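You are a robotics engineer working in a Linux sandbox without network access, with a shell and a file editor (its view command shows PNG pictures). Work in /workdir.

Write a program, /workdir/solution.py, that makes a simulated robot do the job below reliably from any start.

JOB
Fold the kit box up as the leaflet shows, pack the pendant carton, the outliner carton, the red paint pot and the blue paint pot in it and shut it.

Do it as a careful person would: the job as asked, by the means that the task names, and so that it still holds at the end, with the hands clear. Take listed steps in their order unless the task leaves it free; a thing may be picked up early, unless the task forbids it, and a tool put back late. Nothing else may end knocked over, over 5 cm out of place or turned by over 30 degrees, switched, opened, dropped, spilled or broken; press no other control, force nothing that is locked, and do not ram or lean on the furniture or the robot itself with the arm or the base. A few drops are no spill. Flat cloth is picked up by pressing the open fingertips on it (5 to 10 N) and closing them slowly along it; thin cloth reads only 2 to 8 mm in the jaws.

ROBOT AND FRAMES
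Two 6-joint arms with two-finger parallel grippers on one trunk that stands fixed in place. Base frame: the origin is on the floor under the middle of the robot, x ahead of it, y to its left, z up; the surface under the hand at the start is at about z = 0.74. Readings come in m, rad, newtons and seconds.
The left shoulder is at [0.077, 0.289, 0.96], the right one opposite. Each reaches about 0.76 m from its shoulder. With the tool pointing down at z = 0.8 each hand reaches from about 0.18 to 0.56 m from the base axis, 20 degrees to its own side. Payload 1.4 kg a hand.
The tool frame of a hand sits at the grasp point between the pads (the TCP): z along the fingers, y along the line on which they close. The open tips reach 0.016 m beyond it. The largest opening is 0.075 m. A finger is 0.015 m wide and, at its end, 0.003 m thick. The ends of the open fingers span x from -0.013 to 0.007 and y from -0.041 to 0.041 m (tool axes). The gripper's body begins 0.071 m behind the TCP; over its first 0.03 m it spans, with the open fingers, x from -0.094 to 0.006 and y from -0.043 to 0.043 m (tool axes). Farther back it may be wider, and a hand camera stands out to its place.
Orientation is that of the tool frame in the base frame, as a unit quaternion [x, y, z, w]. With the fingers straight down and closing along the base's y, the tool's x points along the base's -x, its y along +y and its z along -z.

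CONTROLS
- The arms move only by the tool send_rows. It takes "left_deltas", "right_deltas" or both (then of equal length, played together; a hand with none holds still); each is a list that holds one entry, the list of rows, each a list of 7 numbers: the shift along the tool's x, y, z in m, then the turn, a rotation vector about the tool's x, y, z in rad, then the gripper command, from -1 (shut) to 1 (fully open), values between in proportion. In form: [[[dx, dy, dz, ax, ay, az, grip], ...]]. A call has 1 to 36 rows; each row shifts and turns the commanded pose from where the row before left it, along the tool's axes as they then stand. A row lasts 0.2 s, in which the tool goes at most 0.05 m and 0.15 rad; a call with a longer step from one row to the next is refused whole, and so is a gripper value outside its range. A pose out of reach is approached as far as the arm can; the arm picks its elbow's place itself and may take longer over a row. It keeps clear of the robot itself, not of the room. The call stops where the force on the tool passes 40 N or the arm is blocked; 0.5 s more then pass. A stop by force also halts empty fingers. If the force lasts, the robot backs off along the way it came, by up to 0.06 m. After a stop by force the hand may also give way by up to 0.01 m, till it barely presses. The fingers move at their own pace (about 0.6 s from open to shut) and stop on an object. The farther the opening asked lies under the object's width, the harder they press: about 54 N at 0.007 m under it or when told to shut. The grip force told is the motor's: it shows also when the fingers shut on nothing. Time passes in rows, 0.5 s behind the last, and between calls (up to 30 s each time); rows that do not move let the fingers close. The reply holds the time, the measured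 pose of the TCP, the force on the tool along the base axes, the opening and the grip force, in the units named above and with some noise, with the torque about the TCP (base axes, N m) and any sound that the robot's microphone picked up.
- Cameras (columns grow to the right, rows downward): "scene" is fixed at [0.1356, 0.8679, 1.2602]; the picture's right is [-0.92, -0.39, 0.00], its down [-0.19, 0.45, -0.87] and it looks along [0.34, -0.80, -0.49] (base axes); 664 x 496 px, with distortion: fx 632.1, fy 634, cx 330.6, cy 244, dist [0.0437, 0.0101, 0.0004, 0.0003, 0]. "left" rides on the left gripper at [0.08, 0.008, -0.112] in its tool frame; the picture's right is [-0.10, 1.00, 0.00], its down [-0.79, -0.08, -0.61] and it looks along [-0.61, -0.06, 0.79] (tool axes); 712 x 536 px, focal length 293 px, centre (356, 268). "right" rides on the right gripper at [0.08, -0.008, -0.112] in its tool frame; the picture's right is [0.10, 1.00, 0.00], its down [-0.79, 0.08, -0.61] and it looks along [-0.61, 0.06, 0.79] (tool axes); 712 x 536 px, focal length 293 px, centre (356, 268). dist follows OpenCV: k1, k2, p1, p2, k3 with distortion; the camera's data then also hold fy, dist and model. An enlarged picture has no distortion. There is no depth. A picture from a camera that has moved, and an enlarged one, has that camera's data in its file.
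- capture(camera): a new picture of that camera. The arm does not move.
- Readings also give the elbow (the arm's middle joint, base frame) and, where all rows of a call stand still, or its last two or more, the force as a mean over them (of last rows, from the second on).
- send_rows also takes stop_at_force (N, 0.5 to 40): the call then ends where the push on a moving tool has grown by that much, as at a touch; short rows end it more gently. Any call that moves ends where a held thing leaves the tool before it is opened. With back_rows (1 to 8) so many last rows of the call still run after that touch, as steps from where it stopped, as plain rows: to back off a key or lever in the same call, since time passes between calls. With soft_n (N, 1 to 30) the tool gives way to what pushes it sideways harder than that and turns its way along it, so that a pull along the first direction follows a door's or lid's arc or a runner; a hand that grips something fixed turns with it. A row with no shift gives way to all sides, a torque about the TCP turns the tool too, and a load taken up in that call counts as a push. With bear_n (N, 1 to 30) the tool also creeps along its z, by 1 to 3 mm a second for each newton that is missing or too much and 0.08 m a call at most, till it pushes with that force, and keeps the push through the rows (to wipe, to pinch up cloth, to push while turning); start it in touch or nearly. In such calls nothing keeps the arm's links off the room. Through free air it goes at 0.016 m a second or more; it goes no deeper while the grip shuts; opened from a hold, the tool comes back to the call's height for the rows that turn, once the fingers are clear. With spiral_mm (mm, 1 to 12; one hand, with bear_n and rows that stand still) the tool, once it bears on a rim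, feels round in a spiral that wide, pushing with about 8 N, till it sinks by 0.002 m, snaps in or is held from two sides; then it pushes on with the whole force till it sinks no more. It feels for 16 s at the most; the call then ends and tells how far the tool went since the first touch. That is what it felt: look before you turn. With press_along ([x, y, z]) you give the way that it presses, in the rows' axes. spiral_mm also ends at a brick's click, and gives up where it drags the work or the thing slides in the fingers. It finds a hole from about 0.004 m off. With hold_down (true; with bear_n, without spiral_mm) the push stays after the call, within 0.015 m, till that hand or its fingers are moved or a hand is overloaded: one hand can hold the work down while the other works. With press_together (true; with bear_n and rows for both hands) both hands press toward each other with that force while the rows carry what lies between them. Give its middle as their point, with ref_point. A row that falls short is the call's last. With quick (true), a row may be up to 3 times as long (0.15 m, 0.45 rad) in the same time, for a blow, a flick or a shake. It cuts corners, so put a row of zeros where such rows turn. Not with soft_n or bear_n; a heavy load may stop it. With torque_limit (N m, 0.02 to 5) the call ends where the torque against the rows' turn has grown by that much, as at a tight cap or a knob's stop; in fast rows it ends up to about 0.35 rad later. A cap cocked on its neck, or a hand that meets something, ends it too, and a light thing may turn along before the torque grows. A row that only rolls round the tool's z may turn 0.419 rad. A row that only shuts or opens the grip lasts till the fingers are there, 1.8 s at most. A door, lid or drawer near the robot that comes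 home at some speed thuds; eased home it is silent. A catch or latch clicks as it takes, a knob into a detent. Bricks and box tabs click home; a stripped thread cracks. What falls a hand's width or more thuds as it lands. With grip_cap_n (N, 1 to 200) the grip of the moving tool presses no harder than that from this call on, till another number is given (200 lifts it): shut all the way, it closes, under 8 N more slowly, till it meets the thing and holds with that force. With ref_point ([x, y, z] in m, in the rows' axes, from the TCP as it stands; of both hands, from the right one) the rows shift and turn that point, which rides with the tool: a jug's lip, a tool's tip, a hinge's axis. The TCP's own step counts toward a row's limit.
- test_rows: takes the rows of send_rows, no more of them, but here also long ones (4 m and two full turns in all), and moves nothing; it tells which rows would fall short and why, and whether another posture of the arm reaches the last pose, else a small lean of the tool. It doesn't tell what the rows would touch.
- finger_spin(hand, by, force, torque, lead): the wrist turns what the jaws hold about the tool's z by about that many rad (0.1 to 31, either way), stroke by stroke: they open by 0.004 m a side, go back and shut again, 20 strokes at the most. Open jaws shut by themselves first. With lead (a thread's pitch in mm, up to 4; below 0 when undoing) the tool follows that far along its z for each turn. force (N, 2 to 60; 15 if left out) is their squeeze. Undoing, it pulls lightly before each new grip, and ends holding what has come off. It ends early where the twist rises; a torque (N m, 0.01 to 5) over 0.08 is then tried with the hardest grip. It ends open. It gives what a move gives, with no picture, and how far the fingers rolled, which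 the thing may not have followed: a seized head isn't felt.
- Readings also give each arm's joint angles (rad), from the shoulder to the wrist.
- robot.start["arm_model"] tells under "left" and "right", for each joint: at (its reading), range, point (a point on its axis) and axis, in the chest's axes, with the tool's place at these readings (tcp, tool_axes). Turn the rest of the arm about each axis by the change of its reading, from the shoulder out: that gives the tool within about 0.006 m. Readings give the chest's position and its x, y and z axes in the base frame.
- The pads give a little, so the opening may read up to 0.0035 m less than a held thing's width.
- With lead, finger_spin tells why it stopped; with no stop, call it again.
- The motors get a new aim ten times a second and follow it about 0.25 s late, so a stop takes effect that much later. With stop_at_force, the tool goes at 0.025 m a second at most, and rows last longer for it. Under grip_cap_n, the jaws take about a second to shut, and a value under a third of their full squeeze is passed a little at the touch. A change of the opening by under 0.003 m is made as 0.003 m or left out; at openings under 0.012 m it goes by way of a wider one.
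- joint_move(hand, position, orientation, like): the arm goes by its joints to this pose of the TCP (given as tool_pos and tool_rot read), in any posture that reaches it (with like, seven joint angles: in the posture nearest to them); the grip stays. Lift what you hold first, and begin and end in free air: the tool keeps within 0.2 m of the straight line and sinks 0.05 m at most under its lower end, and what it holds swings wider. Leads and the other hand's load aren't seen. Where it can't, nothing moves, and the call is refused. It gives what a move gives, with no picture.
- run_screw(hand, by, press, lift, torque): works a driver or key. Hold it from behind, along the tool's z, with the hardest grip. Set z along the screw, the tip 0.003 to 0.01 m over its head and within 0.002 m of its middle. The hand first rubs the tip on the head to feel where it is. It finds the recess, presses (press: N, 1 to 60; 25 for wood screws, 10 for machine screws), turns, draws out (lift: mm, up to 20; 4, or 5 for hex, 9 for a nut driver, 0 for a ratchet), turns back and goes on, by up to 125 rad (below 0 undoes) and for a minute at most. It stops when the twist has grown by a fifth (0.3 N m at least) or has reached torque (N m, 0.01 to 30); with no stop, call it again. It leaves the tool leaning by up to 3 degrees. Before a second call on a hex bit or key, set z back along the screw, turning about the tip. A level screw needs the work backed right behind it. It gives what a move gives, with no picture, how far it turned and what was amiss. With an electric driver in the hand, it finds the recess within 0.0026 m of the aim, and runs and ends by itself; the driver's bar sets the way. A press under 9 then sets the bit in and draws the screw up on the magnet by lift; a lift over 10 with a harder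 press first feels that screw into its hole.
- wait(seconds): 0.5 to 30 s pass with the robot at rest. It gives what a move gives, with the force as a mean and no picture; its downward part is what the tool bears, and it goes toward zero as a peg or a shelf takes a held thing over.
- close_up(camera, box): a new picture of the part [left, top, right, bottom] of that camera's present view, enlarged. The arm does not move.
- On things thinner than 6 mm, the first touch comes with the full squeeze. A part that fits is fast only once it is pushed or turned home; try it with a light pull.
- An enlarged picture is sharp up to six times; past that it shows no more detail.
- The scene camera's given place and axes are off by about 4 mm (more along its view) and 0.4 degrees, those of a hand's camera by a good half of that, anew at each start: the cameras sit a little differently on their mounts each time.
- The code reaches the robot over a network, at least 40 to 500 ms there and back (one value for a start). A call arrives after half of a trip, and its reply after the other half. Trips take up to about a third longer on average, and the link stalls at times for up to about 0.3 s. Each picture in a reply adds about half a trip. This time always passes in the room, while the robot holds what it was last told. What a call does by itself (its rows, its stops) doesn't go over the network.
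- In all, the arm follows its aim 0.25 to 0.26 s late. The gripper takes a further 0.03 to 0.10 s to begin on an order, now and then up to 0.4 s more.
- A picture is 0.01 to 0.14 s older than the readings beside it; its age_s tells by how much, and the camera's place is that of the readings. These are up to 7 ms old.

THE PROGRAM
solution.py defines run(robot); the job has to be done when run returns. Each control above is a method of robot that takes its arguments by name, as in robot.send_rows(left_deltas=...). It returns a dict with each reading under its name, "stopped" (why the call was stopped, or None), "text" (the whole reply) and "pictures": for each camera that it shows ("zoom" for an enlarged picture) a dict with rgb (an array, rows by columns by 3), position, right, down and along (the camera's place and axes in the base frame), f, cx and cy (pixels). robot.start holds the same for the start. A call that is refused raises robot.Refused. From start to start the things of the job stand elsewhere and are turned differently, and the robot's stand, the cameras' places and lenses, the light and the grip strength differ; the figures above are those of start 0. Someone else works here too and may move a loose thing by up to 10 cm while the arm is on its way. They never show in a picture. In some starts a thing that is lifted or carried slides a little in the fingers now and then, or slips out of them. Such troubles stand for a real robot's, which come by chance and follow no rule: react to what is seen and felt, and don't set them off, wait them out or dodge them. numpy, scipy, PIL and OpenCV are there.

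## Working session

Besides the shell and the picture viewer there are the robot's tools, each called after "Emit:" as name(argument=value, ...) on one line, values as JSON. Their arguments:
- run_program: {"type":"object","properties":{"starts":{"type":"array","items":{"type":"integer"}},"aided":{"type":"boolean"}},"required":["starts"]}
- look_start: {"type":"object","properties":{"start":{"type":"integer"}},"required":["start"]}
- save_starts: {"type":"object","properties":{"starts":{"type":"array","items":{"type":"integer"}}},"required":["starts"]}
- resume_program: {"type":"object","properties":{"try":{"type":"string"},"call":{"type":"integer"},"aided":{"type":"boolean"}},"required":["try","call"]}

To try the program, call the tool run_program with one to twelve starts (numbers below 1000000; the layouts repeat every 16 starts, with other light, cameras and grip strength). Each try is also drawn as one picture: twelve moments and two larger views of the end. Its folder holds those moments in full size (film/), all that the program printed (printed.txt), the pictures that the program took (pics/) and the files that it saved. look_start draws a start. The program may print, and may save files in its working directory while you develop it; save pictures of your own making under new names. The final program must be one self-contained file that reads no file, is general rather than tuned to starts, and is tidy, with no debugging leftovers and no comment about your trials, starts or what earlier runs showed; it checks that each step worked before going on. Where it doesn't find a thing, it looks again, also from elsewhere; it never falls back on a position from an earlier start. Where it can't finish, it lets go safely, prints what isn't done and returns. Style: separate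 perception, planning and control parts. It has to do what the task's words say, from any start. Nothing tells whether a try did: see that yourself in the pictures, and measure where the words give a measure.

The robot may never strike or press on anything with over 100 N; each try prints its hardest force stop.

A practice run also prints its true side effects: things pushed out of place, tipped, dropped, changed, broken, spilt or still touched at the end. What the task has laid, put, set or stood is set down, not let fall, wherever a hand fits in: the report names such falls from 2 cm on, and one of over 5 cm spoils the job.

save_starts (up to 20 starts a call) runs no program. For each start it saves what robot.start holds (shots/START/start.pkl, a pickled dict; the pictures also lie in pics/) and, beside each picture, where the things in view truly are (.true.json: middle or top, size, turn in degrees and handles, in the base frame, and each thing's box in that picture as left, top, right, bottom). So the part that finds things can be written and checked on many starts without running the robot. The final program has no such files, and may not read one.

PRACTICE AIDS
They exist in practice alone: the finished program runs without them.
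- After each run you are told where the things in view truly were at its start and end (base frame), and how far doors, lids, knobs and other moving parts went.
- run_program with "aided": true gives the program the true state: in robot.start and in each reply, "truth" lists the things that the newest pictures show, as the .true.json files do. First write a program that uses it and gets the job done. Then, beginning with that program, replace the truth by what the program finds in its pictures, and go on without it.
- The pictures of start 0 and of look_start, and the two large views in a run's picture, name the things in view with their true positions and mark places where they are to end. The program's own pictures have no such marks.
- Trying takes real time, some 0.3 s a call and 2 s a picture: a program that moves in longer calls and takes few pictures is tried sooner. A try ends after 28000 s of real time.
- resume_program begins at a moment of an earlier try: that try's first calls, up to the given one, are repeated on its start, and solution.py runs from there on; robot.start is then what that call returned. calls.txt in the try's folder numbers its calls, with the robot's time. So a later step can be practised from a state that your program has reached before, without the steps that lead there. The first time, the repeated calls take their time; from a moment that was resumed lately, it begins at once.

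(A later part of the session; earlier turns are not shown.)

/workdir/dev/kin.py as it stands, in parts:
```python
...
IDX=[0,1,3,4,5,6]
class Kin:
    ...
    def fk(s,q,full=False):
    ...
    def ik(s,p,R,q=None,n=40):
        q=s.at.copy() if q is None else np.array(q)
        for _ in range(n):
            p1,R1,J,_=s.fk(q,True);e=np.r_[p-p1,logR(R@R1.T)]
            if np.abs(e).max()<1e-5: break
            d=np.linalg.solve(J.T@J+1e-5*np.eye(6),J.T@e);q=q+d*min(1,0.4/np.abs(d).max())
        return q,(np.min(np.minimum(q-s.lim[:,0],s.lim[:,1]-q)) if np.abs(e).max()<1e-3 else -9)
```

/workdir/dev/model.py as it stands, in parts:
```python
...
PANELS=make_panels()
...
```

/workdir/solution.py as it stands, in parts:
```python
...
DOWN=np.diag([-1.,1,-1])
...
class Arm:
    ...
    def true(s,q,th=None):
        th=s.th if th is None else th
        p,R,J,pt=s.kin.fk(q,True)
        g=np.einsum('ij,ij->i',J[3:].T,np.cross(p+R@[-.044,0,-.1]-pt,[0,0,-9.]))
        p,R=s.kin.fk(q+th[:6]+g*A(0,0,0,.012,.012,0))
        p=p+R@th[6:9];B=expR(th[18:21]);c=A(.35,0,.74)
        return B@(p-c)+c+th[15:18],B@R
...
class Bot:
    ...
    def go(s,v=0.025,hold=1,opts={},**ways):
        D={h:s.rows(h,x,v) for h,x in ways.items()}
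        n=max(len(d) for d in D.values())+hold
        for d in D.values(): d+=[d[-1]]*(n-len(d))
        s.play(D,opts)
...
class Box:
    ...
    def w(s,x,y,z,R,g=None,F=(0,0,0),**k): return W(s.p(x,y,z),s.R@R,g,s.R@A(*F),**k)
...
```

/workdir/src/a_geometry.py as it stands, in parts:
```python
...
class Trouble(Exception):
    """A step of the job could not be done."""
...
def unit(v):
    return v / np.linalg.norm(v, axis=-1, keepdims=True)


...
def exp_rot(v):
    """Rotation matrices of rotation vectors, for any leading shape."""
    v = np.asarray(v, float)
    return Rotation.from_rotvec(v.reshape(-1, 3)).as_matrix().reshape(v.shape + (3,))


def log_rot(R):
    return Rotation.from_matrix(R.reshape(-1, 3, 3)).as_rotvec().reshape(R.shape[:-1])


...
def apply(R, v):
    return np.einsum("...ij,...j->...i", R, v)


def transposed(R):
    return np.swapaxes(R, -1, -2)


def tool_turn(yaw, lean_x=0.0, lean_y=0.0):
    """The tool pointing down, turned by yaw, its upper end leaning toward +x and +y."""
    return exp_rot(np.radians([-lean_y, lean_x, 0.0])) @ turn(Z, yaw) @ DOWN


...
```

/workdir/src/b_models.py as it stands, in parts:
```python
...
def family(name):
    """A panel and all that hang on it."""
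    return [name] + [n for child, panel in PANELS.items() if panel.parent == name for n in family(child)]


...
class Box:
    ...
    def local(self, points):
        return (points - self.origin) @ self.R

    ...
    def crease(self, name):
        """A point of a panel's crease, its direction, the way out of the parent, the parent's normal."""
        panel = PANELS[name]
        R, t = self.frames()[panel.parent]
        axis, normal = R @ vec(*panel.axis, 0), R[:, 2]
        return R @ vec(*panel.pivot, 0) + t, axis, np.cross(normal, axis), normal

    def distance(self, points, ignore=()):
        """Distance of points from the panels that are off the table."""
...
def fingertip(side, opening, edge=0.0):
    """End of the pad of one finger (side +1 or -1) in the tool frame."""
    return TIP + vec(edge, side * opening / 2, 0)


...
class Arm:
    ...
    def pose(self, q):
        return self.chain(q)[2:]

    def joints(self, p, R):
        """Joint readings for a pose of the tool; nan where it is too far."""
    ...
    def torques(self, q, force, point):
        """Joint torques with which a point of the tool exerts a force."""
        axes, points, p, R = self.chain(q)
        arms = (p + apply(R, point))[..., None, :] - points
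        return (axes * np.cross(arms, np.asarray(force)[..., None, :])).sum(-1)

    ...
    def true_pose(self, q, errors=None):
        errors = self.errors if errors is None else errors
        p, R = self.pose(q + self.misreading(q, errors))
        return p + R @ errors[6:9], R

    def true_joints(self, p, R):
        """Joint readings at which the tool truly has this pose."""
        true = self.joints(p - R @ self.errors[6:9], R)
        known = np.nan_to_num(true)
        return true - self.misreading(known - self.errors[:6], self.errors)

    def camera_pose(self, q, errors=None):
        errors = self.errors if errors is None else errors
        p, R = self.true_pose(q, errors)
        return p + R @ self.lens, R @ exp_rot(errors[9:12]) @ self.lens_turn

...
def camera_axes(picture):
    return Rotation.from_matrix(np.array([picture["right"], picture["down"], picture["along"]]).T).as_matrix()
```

```bash
cd /workdir; cat > src/d_planning.py <<'E'
# ======================================================================================
# Planning
# ======================================================================================

BEAM_FRONT, BEAM_TOP, SIDE_LIMIT = 168.0, 858.0, 480.0  # the robot's own body and the room's sides


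@dataclass
class Goal:
    """Where a point of the tool is to go. What is None stays as it is."""
    p: np.ndarray = None
    R: np.ndarray = None
    tip: np.ndarray = None
    grip: float = None
    force: np.ndarray = field(default_factory=lambda: np.zeros(3))
    speed: float = 25.0  # mm a row


@dataclass
class Room:
    """What is known of the things around the robot."""
    box: Box = None
    items: dict = field(default_factory=dict)
    leaflet: np.ndarray = None  # spheres
    table_z: float = 740.0

    def clearance(self, middles, radii, ignore=(), others=None, working=True):
        """Least gap between spheres and the room. While working, the fingers' ends may touch."""
        first = FINGER_ENDS if working else 0
        middles, radii = middles[..., first:, :], radii[first:]
        gap = np.minimum(middles[..., 2] - self.table_z, SIDE_LIMIT - np.abs(middles[..., 1]))
        gap = np.minimum(gap, np.maximum(middles[..., 0] - BEAM_FRONT, middles[..., 2] - BEAM_TOP) + 10)
        if self.box is not None:
            gap = np.minimum(gap, self.box.distance(middles, ignore))
        for name, item in self.items.items():
            if name not in ignore:
                gap = np.minimum(gap, item.distance(middles))
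        for spheres in (others, self.leaflet):
            if spheres is not None:
                gap = np.minimum(gap, sphere_distance(middles, spheres))
        return (gap - radii).min(-1)


def sphere_distance(points, spheres):
    flat = points.reshape(-1, 3).astype(np.float32) - 500
    middles = spheres[:, :3].astype(np.float32) - 500
    nearest = np.empty(len(flat))
    for i in range(0, len(flat), 4000):
        part = flat[i:i + 4000]
        squared = (part ** 2).sum(1)[:, None] + (middles ** 2).sum(1) - 2 * part @ middles.T
        nearest[i:i + 4000] = (np.sqrt(np.maximum(squared, 0)) - spheres[:, 3]).min(1)
    return nearest.reshape(points.shape[:-1])


def ease(arm, room, p, R, tip, opening, force=None, **around):
    """How freely an arm takes poses: 1 with room to spare, below 0 where it cannot."""
    q = arm.true_joints(p - apply(R, tip), R)
    margin = arm.margin(q)
    reached = margin > 0
    score = np.minimum(margin / 0.2, 1.0)
    if reached.any():
        middles, radii = arm.spheres(q[reached], opening)
        gap = room.clearance(middles, radii, **around)
        if force is not None:
            pressing = q[reached] + arm.torques(q[reached], force, np.broadcast_to(tip, q.shape[:-1] + (3,))[reached]) / STIFFNESS
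            middles = arm.spheres(pressing, opening)[0]
            beam = np.maximum(middles[..., 0] - BEAM_FRONT, middles[..., 2] - BEAM_TOP) - radii
            gap = np.minimum(gap, np.minimum(beam.min(-1) + 10, arm.margin(pressing) * 100))
        score[reached] = np.minimum(score[reached], gap / 12.0)
    return score


def plan_route(arm, room, start, end, opening, **around):
    """Joint angles through which the arm gets from start to end in free air."""
    def gaps(a, b, count):
        q = a[..., None, :] + (b - a)[..., None, :] * np.linspace(0, 1, count)[:, None]
        return room.clearance(*arm.spheres(q, opening), working=False, **around)

    ends = gaps(start, end, 2)
    wanted = np.minimum(30.0, np.minimum(ends[0] - 2 + np.arange(24) * 4.0, ends[1] - 2 + np.arange(24)[::-1] * 4.0))
    if (gaps(start, end, 24) >= wanted).all():
        return [end]
    random = np.random.default_rng(0)
    vias = start + (end - start) * random.uniform(0, 1, (150, 1))
    vias += random.normal(0, 1, (150, 6)) * vec(0.3, 0.3, 0.3, 0.3, 0.3, 0.4) * random.uniform(0.3, 1.5, (150, 1))
    vias = vias[arm.margin(vias) > 0.1]
    along = np.concatenate([gaps(start + 0 * vias, vias, 12), gaps(vias, end + 0 * vias, 12)], 1)
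    length = np.linalg.norm(vias - start, axis=1) + np.linalg.norm(vias - end, axis=1)
    shortfall = np.maximum(wanted - along, 0).max(1)
    return [vias[np.argmin(shortfall + 3 * length)], end]


# --- Folding a panel that lies on the table, with one hand -----------------------------

PRESS = 20.0  # holds the blank on the table


@dataclass
class Lever:
    """One finger stands on the parent panel; the other takes the panel's edge, and the hand rolls."""
    hand: str
    crease: np.ndarray  # point on the upper face of the crease
    axis: np.ndarray
    out: np.ndarray
    side: int  # the finger that stands
    lean: float  # along the crease
    most: float = 0.0  # largest roll

    def turn(self, roll):
        y = -self.side * self.out
        upright = np.stack([np.cross(y, -Z), y, -Z], 1)
        return turn(self.axis, roll) @ turn(self.out, self.lean) @ upright

    def tip(self, opening):
        return fingertip(self.side, opening, -6.0 * np.sign(round(self.turn(0)[2, 0], 2)))

    def foot(self, inset):
        return self.crease - inset * self.out


def plan_lever(arms, room, name, places, inset, rolls, others):
    """The best way to lever a panel up; places are offsets along its crease."""
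    pivot, axis, out, _ = room.box.crease(name)
    axis, out = unit(axis * (1, 1, 0)), unit(out * (1, 1, 0))
    along = room.box.R[:, :2] @ np.abs(PANELS[name].axis)
    best, best_score = None, -np.inf
    for hand, arm in arms.items():
        levers = [Lever(hand, pivot + CARD / 2 * Z + place * along, axis, out, side, lean)
                  for place, side, lean in itertools.product(places, (1, -1), (-30, -20, -10, 0, 10, 20, 30))]
        feet = np.array([lever.foot(inset) for lever in levers])

        def score(roll, opening, height=0.0):
            return ease(arm, room, feet + height * Z, np.array([lever.turn(roll) for lever in levers]),
                        np.array([lever.tip(opening) for lever in levers]), opening,
                        None if height else -PRESS * Z, ignore=family(name), others=others[hand])

        flat = np.minimum(score(-4, MAX_OPENING), score(-4, MAX_OPENING, 45))
        for roll, worth in rolls.items():
            total = np.minimum(flat, np.minimum(score(roll, 62), score(roll, 20)))
            total = np.where(total > 0.3, total + worth - 0.004 * np.abs([lever.lean for lever in levers]), total - 9)
            if total.max() > best_score:
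                best, best_score = replace(levers[total.argmax()], most=roll), total.max()
    return best, best_score


E
cat > src/e_control.py <<'E'
# ======================================================================================
# Control
# ======================================================================================

class Hand:
    """Moves one arm. The joints are soft, so friction and the wanted force are added to the commands."""

    def __init__(self, robot, name):
        self.robot, self.name, self.arm = robot, name, Arm(name, robot.start)
        self.read(robot.start)
        self.aim = self.command = self.q = self.arm.start_joints
        self.heading, self.force = np.zeros(6), np.zeros(3)
        self.tip, self.grip = TIP, self.opening

    def read(self, reply):
        self.q = np.array(reply[self.name + "_joint angles"])[MOVING_JOINTS]
        self.opening = reply[self.name + "_opening"] * 1e3
        self.squeeze = reply[self.name + "_gripper_force"]

    def where(self, tip=None):
        """Measured place of a point of the tool."""
        q = self.q - WRIST_GIVE * self.arm.torques(self.q, self.force, self.tip)
        p, R = self.arm.true_pose(q)
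        return p + R @ (self.tip if tip is None else tip)

    def aimed(self):
        p, R = self.arm.true_pose(self.aim)
        return p + R @ self.tip, R

    def pushing(self):
        """The force that the tip exerts, from how far the joints lag."""
        torque = STIFFNESS * (self.command - self.q - DEAD_BAND * self.heading)
        levers = np.stack([self.arm.torques(self.q, axis, self.tip) for axis in (X, Y, Z)], 1)
        weight = 1 / (STIFFNESS * DEAD_BAND)
        return np.linalg.lstsq(levers * weight[:, None], torque * weight, rcond=None)[0]

    def spheres(self):
        return np.column_stack(self.arm.spheres(self.q, self.opening))

    def move(self, *goals, grip_cap=None):
        """Goes straight from goal to goal. False if the robot stopped on the way."""
        (p, R), tip, grip, force, rows = self.aimed(), self.tip, self.grip, self.force, []
        for goal in goals:
            end_tip = tip if goal.tip is None else goal.tip
            end_R = R if goal.R is None else goal.R
            end_p = p + R @ (end_tip - tip) if goal.p is None else goal.p
            grip = grip if goal.grip is None else goal.grip
            swing = log_rot(R.T @ end_R)
            shift = np.linalg.norm(end_p - end_R @ end_tip - p + R @ tip)
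            count = max(shift / goal.speed, np.linalg.norm(swing) / min(0.11, goal.speed / 100),
                        np.linalg.norm(goal.force - force) / 4, 1)
            share = np.linspace(0, 1, int(np.ceil(count - 1e-3)) + 1)[1:, None]
            turns, tips = R @ exp_rot(share * swing), tip + share * (end_tip - tip)
            aims = self.arm.true_joints(p + share * (end_p - p) - apply(turns, tips), turns)
            rows += zip(aims, tips, force + share * (goal.force - force), [grip] * len(aims))
            p, R, tip, force = end_p, end_R, end_tip, goal.force
        return self.play(rows, grip_cap)

    def swing(self, route, grip):
        """Goes by the joints through free air."""
        rows, q = [], self.aim
        for end in route:
            for share in np.linspace(0, 1, int(np.abs(end - q).max() / 0.08) + 2)[1:]:
                rows.append((q + share * (end - q), self.tip, np.zeros(3), grip))
            q = end
        return self.play(rows)

    def play(self, rows, grip_cap=None):
        states, aim, command, heading = [], self.aim, self.command, self.heading
        for next_aim, tip, force, grip in rows + rows[-1:]:
            if self.arm.margin(next_aim) < 0:
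                raise Trouble(f"the {self.name} hand cannot reach where it has to go")
            heading = np.clip(heading + (next_aim - aim) / 0.002, -1, 1)
            torque = self.arm.torques(next_aim, force, tip)
            target = next_aim + 0.9 * DEAD_BAND * heading + torque * (1 / STIFFNESS + WRIST_GIVE)
            target = np.clip(target, self.arm.limits[0] + 0.01, self.arm.limits[1] - 0.01)
            p, R = self.arm.pose(np.array([command, target]))
            parts = int(max(np.linalg.norm(p[1] - p[0]) / 46, np.linalg.norm(log_rot(R[0].T @ R[1])) / 0.14)) + 1
            states += [(command + (target - command) * (k + 1) / parts, next_aim, heading, tip, force, grip)
                       for k in range(parts)]
            aim, command = next_aim, target
        return all(self.send(states[i:i + 36], grip_cap) for i in range(0, len(states), 36))

    def send(self, states, grip_cap):
        p, R = self.arm.pose(np.array([self.command] + [state[0] for state in states]))
        grips = np.clip([2 * state[-1] / MAX_OPENING - 1 for state in states], -1, 1)
        back = transposed(R[:-1])
        rows = np.column_stack([apply(back, np.diff(p, axis=0)) / 1e3, log_rot(back @ R[1:]), grips])
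        options = {} if grip_cap is None else {"grip_cap_n": grip_cap}
        reply = self.robot.send_rows(**{self.name + "_deltas": [rows.tolist()]}, **options)
        self.read(reply)
        self.command, self.aim, self.heading, self.tip, self.force, self.grip = states[-1]
        short = [text for key, text in reply.items() if "out of reach" in key]
        if reply["stopped"] or short:
            note("STOP", reply["stopped"], short)
        if reply["stopped"]:
            self.command = self.aim = self.q
            self.heading, self.force = np.zeros(6), np.zeros(3)
        elif short:
            row = int(short[0].split()[1].strip(",")) - 1
            self.command, self.aim, self.heading, self.tip, self.force, self.grip = states[row]
        return not (reply["stopped"] or short)

    def settle(self, p):
        """Corrects the aim till the tip is over p."""
        for _ in range(3):
            miss = (p - self.where()) * (1, 1, 0)
            if np.linalg.norm(miss) < 1.5:
                break
            self.move(Goal(self.aimed()[0] + 0.8 * miss))

    def touch_down(self, p, force):
        """Sets the tip on the surface at p and presses. Returns where it stands."""
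        self.move(Goal(p + 9 * Z))
        self.settle(p)
        over = self.aimed()[0]
        self.move(Goal(vec(*over[:2], p[2] - 6), speed=4))
        foot = self.where()
        self.move(Goal(foot, force=-force * Z))
        return foot


class Rig:
    """Both hands, and what they know of the room."""

    PARK = [vec(x, y, 930) for x in (230, 280) for y in (400, 340, 280)]

    def __init__(self, robot):
        self.robot, self.room = robot, Room()
        self.hands = {name: Hand(robot, name) for name in HANDS}
        self.arms = {name: hand.arm for name, hand in self.hands.items()}

    def other(self, hand):
        return self.hands[HANDS[hand.name == "left"]]

    def parking(self, hand):
        """Joint angles at which a hand is out of the way."""
        p = np.array(self.PARK) * (1, 1, 1) * hand.arm.mirror * (1, -1, 1)
        R = np.array([DOWN] * len(p))
        score = ease(hand.arm, self.room, p, R, TIP, 0, working=False)
        return hand.arm.true_joints(p - R @ TIP, R)[np.argmax(score - 0.01 * np.arange(len(p)))]

    def parked_spheres(self):
        """For each hand, where the other one is when it is parked."""
        return {name: np.column_stack(self.other(hand).arm.spheres(self.parking(self.other(hand)), 0))
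                for name, hand in self.hands.items()}

    def swing(self, hand, q, grip):
        if np.abs(q - hand.aim).max() > 0.01 or grip != hand.grip:
            route = plan_route(hand.arm, self.room, hand.aim, q, max(grip, hand.opening),
                               others=self.other(hand).spheres())
            if not hand.swing(route, grip):
                raise Trouble(f"the {hand.name} arm was stopped on its way")

    def park(self, hand):
        self.swing(hand, self.parking(hand), 0)

    def travel(self, hand, p, R, tip=TIP, grip=0.0):
        hand.tip = tip
        self.swing(hand, hand.arm.true_joints(p - R @ tip, R), grip)


class Levering:
    """Folds a panel with one hand that stays anchored on the parent panel."""

    LEVEL = -3.2  # roll at which one finger stands on the card and the other on the table
    SQUEEZE, LEAD = 16.0, 9.0

    def __init__(self, rig, lever):
        self.rig, self.lever, self.hand = rig, lever, rig.hands[lever.hand]
        self.foot, self.roll = None, self.LEVEL

    def land(self, inset, roll):
        lever, self.roll = self.lever, roll
        self.rig.park(self.rig.other(self.hand))
        foot = lever.foot(inset)
        self.rig.travel(self.hand, foot + 45 * Z, lever.turn(roll), lever.tip(MAX_OPENING), MAX_OPENING)
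        self.foot = self.hand.touch_down(foot, PRESS)

    def goal(self, roll, opening, grip=None, press=PRESS):
        self.roll = roll
        return Goal(self.foot, self.lever.turn(roll), self.lever.tip(opening), opening if grip is None else grip,
                    -press * Z, speed=8)

    def step(self, roll, narrowest):
        """Rolls while the jaws press on. True while they hold the panel."""
        hand = self.hand
        grip = max(hand.opening - self.LEAD, narrowest)
        expected = max(hand.opening - (1.0 if hand.squeeze > 5 else 5.0), narrowest)
        hand.move(self.goal(roll, expected, grip), grip_cap=self.SQUEEZE)
        watch(self, "step")
        return hand.squeeze > 1.5

    def bite(self, narrowest):
        while self.hand.opening > narrowest + 3:
            before = self.hand.opening
            if self.step(self.roll, narrowest) and before - self.hand.opening < self.LEAD - 3:
                return True
        return False

    def stroke(self, most, narrowest):
        """One lift by the edge. True if the panel is still held at its end."""
        if not self.bite(narrowest + 18):
            return False
        for roll in np.linspace(self.roll, most, int((most - self.roll) / 13) + 2)[1:]:
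            if not self.step(roll, narrowest):
                return False
        self.bite(narrowest)
        return self.hand.squeeze > 1.5

    def release(self, roll):
        """Lets the panel spring back and opens round it."""
        start, openings = self.roll, np.linspace(self.hand.opening, MAX_OPENING, 6)[1:]
        self.hand.move(*[self.goal(start + (roll - start) * share, opening)
                         for share, opening in zip((0, 0.1, 0.3, 0.6, 1), openings)])
        watch(self, "release")

    def leave(self):
        self.hand.move(self.goal(self.roll, MAX_OPENING, press=0), Goal(self.foot + 50 * Z, speed=12))


E
cat > dev/aid.py <<'E'
import pickle
np.set_printoptions(precision=1,suppress=True,linewidth=200)
NAMES={'right side':'side+','left side':'side-','right front ear':'front ear+','left front ear':'front ear-','right back ear':'back ear+','left back ear':'back ear-','front wall':'front','wall top':'top','inner wall':'inner','back wall':'back','lid':'lid','right lid wing':'wing+','left lid wing':'wing-','lid flap':'flap'}
SHORT=lambda n:''.join(w[0] for w in n.rstrip('+-').split())+n[-1] if n[-1] in '+-' else n
def note(*a): print(*a)
class Spy:
    "counts calls, keeps truth, pictures and the state for resuming"
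    def __init__(s,robot,start=None):
        s.r=robot;s.start=start or robot.start;s.Refused=getattr(robot,'Refused',RuntimeError);s.n=0;s.things={};s.ang={};s.shots=[];s.marks={};s.rig=None;s.eat(robot.start);s.log=[]
    def eat(s,r):
        s.fresh={}
        for t in r.get('truth',[]):
            s.things[t['name']]=t
            if 'now' in t: s.fresh[NAMES[t['name'][8:]]]=t['now']
        s.ang.update(s.fresh)
    def __getattr__(s,k):
        def f(**kw):
            r=getattr(s.r,k)(**kw);s.n+=1;s.time=r.get('time_s',0)
            if k in('capture','close_up'):
                s.eat(r);pic=dict(list(r['pictures'].values())[0]);pic['rgb']=cv2.imencode('.png',pic['rgb'])[1] if KEEP else None
                s.shots.append(dict(n=s.n,cam=kw['camera'],pic=pic,truth=r.get('truth'),ang=dict(s.ang),q={h:x.q for h,x in s.rig.hands.items()},errors={h:x.errors for h,x in s.rig.arms.items()}))
            return r
        return f
    def box(s):
        t=s.things['kit box'];return Box(turn(Z,t['yaw']),vec(t['centre'][0]*1e3,t['centre'][1]*1e3,740),{**dict.fromkeys(PANELS,0.),**s.ang})
    def angles(s): return ' '.join(f"{SHORT(n)}={a:.0f}" for n,a in sorted(s.fresh.items()) if abs(a)>1.5)
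    def mark(s,name):
        g=s.rig;s.marks[name]=dict(n=s.n,ang=dict(s.ang),things=dict(s.things),room=pickle.dumps(plain(g.room)),hands={h:{**{k:v for k,v in vars(x).items() if k not in('robot','arm')},'errors':x.arm.errors} for h,x in g.hands.items()})
        print('mark',name,s.n,'t=%.0f'%s.time)
    def save(s): pickle.dump(dict(shots=s.shots,marks=s.marks,log=s.log,start={**s.start,'pictures':{c:{k:v for k,v in p.items() if k!='rgb'} for c,p in s.start['pictures'].items()}}),open('data.pkl','wb'))
KEEP=True
def plain(o):
    if hasattr(o,'__dataclass_fields__'): return ('@',type(o).__name__,{k:plain(v) for k,v in vars(o).items()})
    if isinstance(o,dict): return {k:plain(v) for k,v in o.items()}
    return o
def unplain(o):
    if isinstance(o,tuple) and len(o)==3 and isinstance(o[0],str) and o[0]=='@': return globals()[o[1]](**{k:unplain(v) for k,v in o[2].items()})
    if isinstance(o,dict): return {k:unplain(v) for k,v in o.items()}
    return o
def begin(robot):
    global SPY
    S=globals().get('STATE');SPY=Spy(robot,S and S['start']);rig=SPY.rig=Rig(SPY)
    if S:
        SPY.n=S['n'];SPY.ang=S['ang'];SPY.things=S['things'];rig.room=unplain(pickle.loads(S['room']))
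        for h,d in S['hands'].items(): rig.arms[h].errors=d.pop('errors');vars(rig.hands[h]).update(d)
    return rig
def run(robot):
    rig=begin(robot)
    try: main(rig)
    except Trouble as e: print('TROUBLE',e)
    finally: SPY.save()
def truth(rig,cam='scene'):
    SPY.capture(camera=cam);rig.room.box=SPY.box();return rig.room.box
def zoom(P,half=130):
    cam=SPY.start['pictures']['scene'];d=np.array(P)/1e3-cam['position'];z=d@np.array(cam['along'])
    u=cam['f']*(d@np.array(cam['right']))/z+cam['cx'];v=cam['f']*(d@np.array(cam['down']))/z+cam['cy'];r=half/1e3*cam['f']/z
    u=np.clip(u,r,664-r);v=np.clip(v,r*.75,496-r*.75)
    SPY.close_up(camera='scene',box=[float(x) for x in(u-r,v-r*.747,u+r,v+r*.747)])
VERB=True
def watch(lv,tag):
    if not VERB: return
    h=lv.hand;SPY.capture(camera=h.name);B=SPY.box()
    print(f' {tag[:4]} r{lv.roll:.0f} w{h.opening:.1f} f{h.squeeze:.1f}',(h.where(lv.lever.tip(h.opening))-lv.foot)@B.R,'%.0f'%SPY.fresh.get(WATCH,-99))
def aided_calibration(rig,hands=HANDS):
    B=rig.room.box=SPY.box()
    for h in rig.hands.values(): rig.park(h)
    for name in hands:
        hand=rig.hands[name];a=hand.arm;sg=1 if name=='left' else -1;c=B.at(0,30,0);obs=[]
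        for x,y,z,yaw,lx,ly in[(20,100,110,0,0,10),(100,0,70,40,-15,20),(0,-30,70,70,0,20),(0,0,60,-20,10,0),(50,160,90,30,-10,10)]:
            rig.travel(hand,c+vec(x,sg*y,z),tool_turn(-sg*yaw,lx,sg*ly));pic=SPY.capture(camera=name)['pictures'][name]
            R=camera_axes(pic)@a.lens_turn.T;q=a.joints(np.array(pic['position'])*1e3-R@a.lens,R);pc,C=a.camera_pose(q)
            Rc,tc,info=OLD['fit_flat'](pic,C.T@B.R,C.T@(B.origin-pc))
            if info['n']<80: continue
            C=B.R@Rc.T;obs.append((q,B.origin-C@tc,C))
            def res(e):
                out=[e/a.ERROR_SPREAD]
                for q,p,C in obs:
                    p1,C1=a.camera_pose(q,e);out+=[p1+C1[:,2]*180-p-C[:,2]*180,log_rot(C1@C.T)/.005]
                return np.concatenate(out)
            for _ in range(2):
                r=res(a.errors);J=np.array([(res(a.errors+e*1e-5)-r)/1e-5 for e in np.eye(12)]).T
                a.errors=a.errors-np.linalg.lstsq(J,r,rcond=None)[0]
        if obs: print(name,len(obs),np.degrees(a.errors[:6]),a.errors[6:9],'rms %.1f'%np.std(res(a.errors)[12:]))
        rig.park(hand)
E
cat > mk.sh <<'E'
#!/bin/bash
# mk.sh eN [run mark] : build a dev solution.py; with run+mark, embed that state for resume_program
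cat src/[a-f]_*.py > solution.py
python3 - $2 $3 >> solution.py <<'P'
import sys,pickle,base64,glob
print('OLD={};exec(%r,OLD)'%(open('/workdir/dev/kin.py').read()+open('/workdir/dev/model.py').read()))
if len(sys.argv)>1:
    d=glob.glob(f'/workdir/runs/{sys.argv[1]}*')[0];D=pickle.load(open(d+'/data.pkl','rb'));S={**D['marks'][sys.argv[2]],'start':D['start']}
    print("STATE=__import__('pickle').loads(__import__('base64').b64decode(%r))"%base64.b64encode(pickle.dumps(S)))
    print('resume',d.split('/')[-1],'call',S['n'],file=sys.stderr)
P
cat dev/aid.py dev/$1.py >> solution.py
E
cat > dry.py <<'E'
"offline dry run of solution.py with a perfect robot"
import sys,pickle,json,os,numpy as np,time
sys.path.insert(0,'/workdir/dev')
from kin import *
class Fake:
    Refused=RuntimeError
    def __init__(s,n):
        s.start=pickle.load(open(f'/workdir/shots/{n}/start.pkl','rb'))
        s.start['truth']=[t for c in('scene','left','right') for t in json.load(open(f'/workdir/shots/{n}/pics/000_{c}.true.json'))['things']]
        s.st=dict(s.start);s.k={h:Kin(s.start,h) for h in('left','right')};s.rows=0;s.calls=0
        if 'STATE' in G:
            s.st['truth']=s.start['truth']=[]
            for h,d in G['STATE']['hands'].items(): s.st[h+'_joint angles']=list(np.insert(d['command'],2,0))
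    def send_rows(s,**kw):
        s.st=dict(s.st);s.calls+=1
        for h in s.k:
            q=np.array(s.st[h+'_joint angles'])[IDX];p,R=s.k[h].fk(q)
            for r in kw.get(h+'_deltas',[[]])[0]:
                assert np.linalg.norm(r[:3])<=.05 and np.linalg.norm(r[3:6])<=.15;s.rows+=1
                p=p+R@r[:3];R=R@Rot.from_rotvec(r[3:6]).as_matrix();q,_=s.k[h].ik(p,R,q);s.st[h+'_opening']=(r[6]+1)*0.0375
            s.st[h+'_joint angles']=list(np.insert(q,2,0))
        return s.st
    def wait(s,**k): return s.st
    def capture(s,camera,**k): return {**s.st,'pictures':{camera:s.start['pictures'][camera]}}
    close_up=capture
os.chdir('/tmp');t=time.time()
G={'__name__':'__main__'};exec(open('/workdir/solution.py').read(),G);G['OLD']['fit_flat']=lambda *a:(0,0,dict(n=0));G['VERB']=False;G['DRY']=True;G['KEEP']=False;f=Fake(sys.argv[1]);G['run'](f)
print('dry ok',f.calls,'calls',f.rows,'rows %.0f s'%(time.time()-t))
E
cat > dev/e9.py <<'E'
def main(rig):
    global WATCH
    aided_calibration(rig);SPY.mark('cal')
    for name in('side+','side-'):
        WATCH=name;truth(rig)
        lever,score=plan_lever(rig.arms,rig.room,name,(-50,-25,0,25,50),15,{42:.6,36:.5,30:.2,25:0},rig.parked_spheres())
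        print(name,lever.hand,rig.room.box.local(lever.crease),lever.side,lever.lean,lever.most,'%.2f'%score)
        lv=Levering(rig,lever);lv.land(15,lv.LEVEL);print('foot',rig.room.box.local(lv.foot))
        for k in range(5):
            held=lv.stroke(22 if k==0 else lever.most,15);w=lv.hand.opening
            lv.release(lv.LEVEL)
            if held and w<22: break
        lv.leave();truth(rig);zoom(rig.room.box.origin,200);print(SPY.angles(),rig.room.box.origin)
        SPY.mark(name)
E
./mk.sh e9; python3 dry.py 9
```

```text
mark cal 24 t=0
side+ left [76.5 -0.   3. ] -1 0 42 1.60
foot [ 60.1   7.8 -12.9]
 [352.  36. 740.]
mark side+ 65 t=0
side- left [-76.5  50.    3. ] 1 -10 36 1.17
foot [-65.2  55.4  -8.9]
 [352.  36. 740.]
mark side- 105 t=0
dry ok 89 calls 409 rows 1 s
```

```bash
cd /workdir; ls; wc -l src/*.py dev/*.py; cat mk.sh
```

```text
dev
dry.py
mk.sh
mont.py
ortho.py
pics
runs
shots
solution.py
src
start0
v.sh
   82 src/a_geometry.py
  247 src/b_models.py
  145 src/d_planning.py
  221 src/e_control.py
   84 dev/aid.py
    2 dev/ana.py
   13 dev/e1.py
   15 dev/e2.py
   23 dev/e3.py
   14 dev/e4.py
   20 dev/e5.py
   20 dev/e6.py
   34 dev/e7.py
   14 dev/e8.py
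   14 dev/e9.py
   32 dev/kin.py
   82 dev/lib0.py
  150 dev/lib1.py
   93 dev/model.py
 1305 total
#!/bin/bash
# mk.sh eN [run mark] : build a dev solution.py; with run+mark, embed that state for resume_program
cat src/[a-f]_*.py > solution.py
python3 - $2 $3 >> solution.py <<'P'
import sys,pickle,base64,glob
print('OLD={};exec(%r,OLD)'%(open('/workdir/dev/kin.py').read()+open('/workdir/dev/model.py').read()))
if len(sys.argv)>1:
    d=glob.glob(f'/workdir/runs/{sys.argv[1]}*')[0];D=pickle.load(open(d+'/data.pkl','rb'));S={**D['marks'][sys.argv[2]],'start':D['start']}
    print("STATE=__import__('pickle').loads(__import__('base64').b64decode(%r))"%base64.b64encode(pickle.dumps(S)))
    print('resume',d.split('/')[-1],'call',S['n'],file=sys.stderr)
P
cat dev/aid.py dev/$1.py >> solution.py
```

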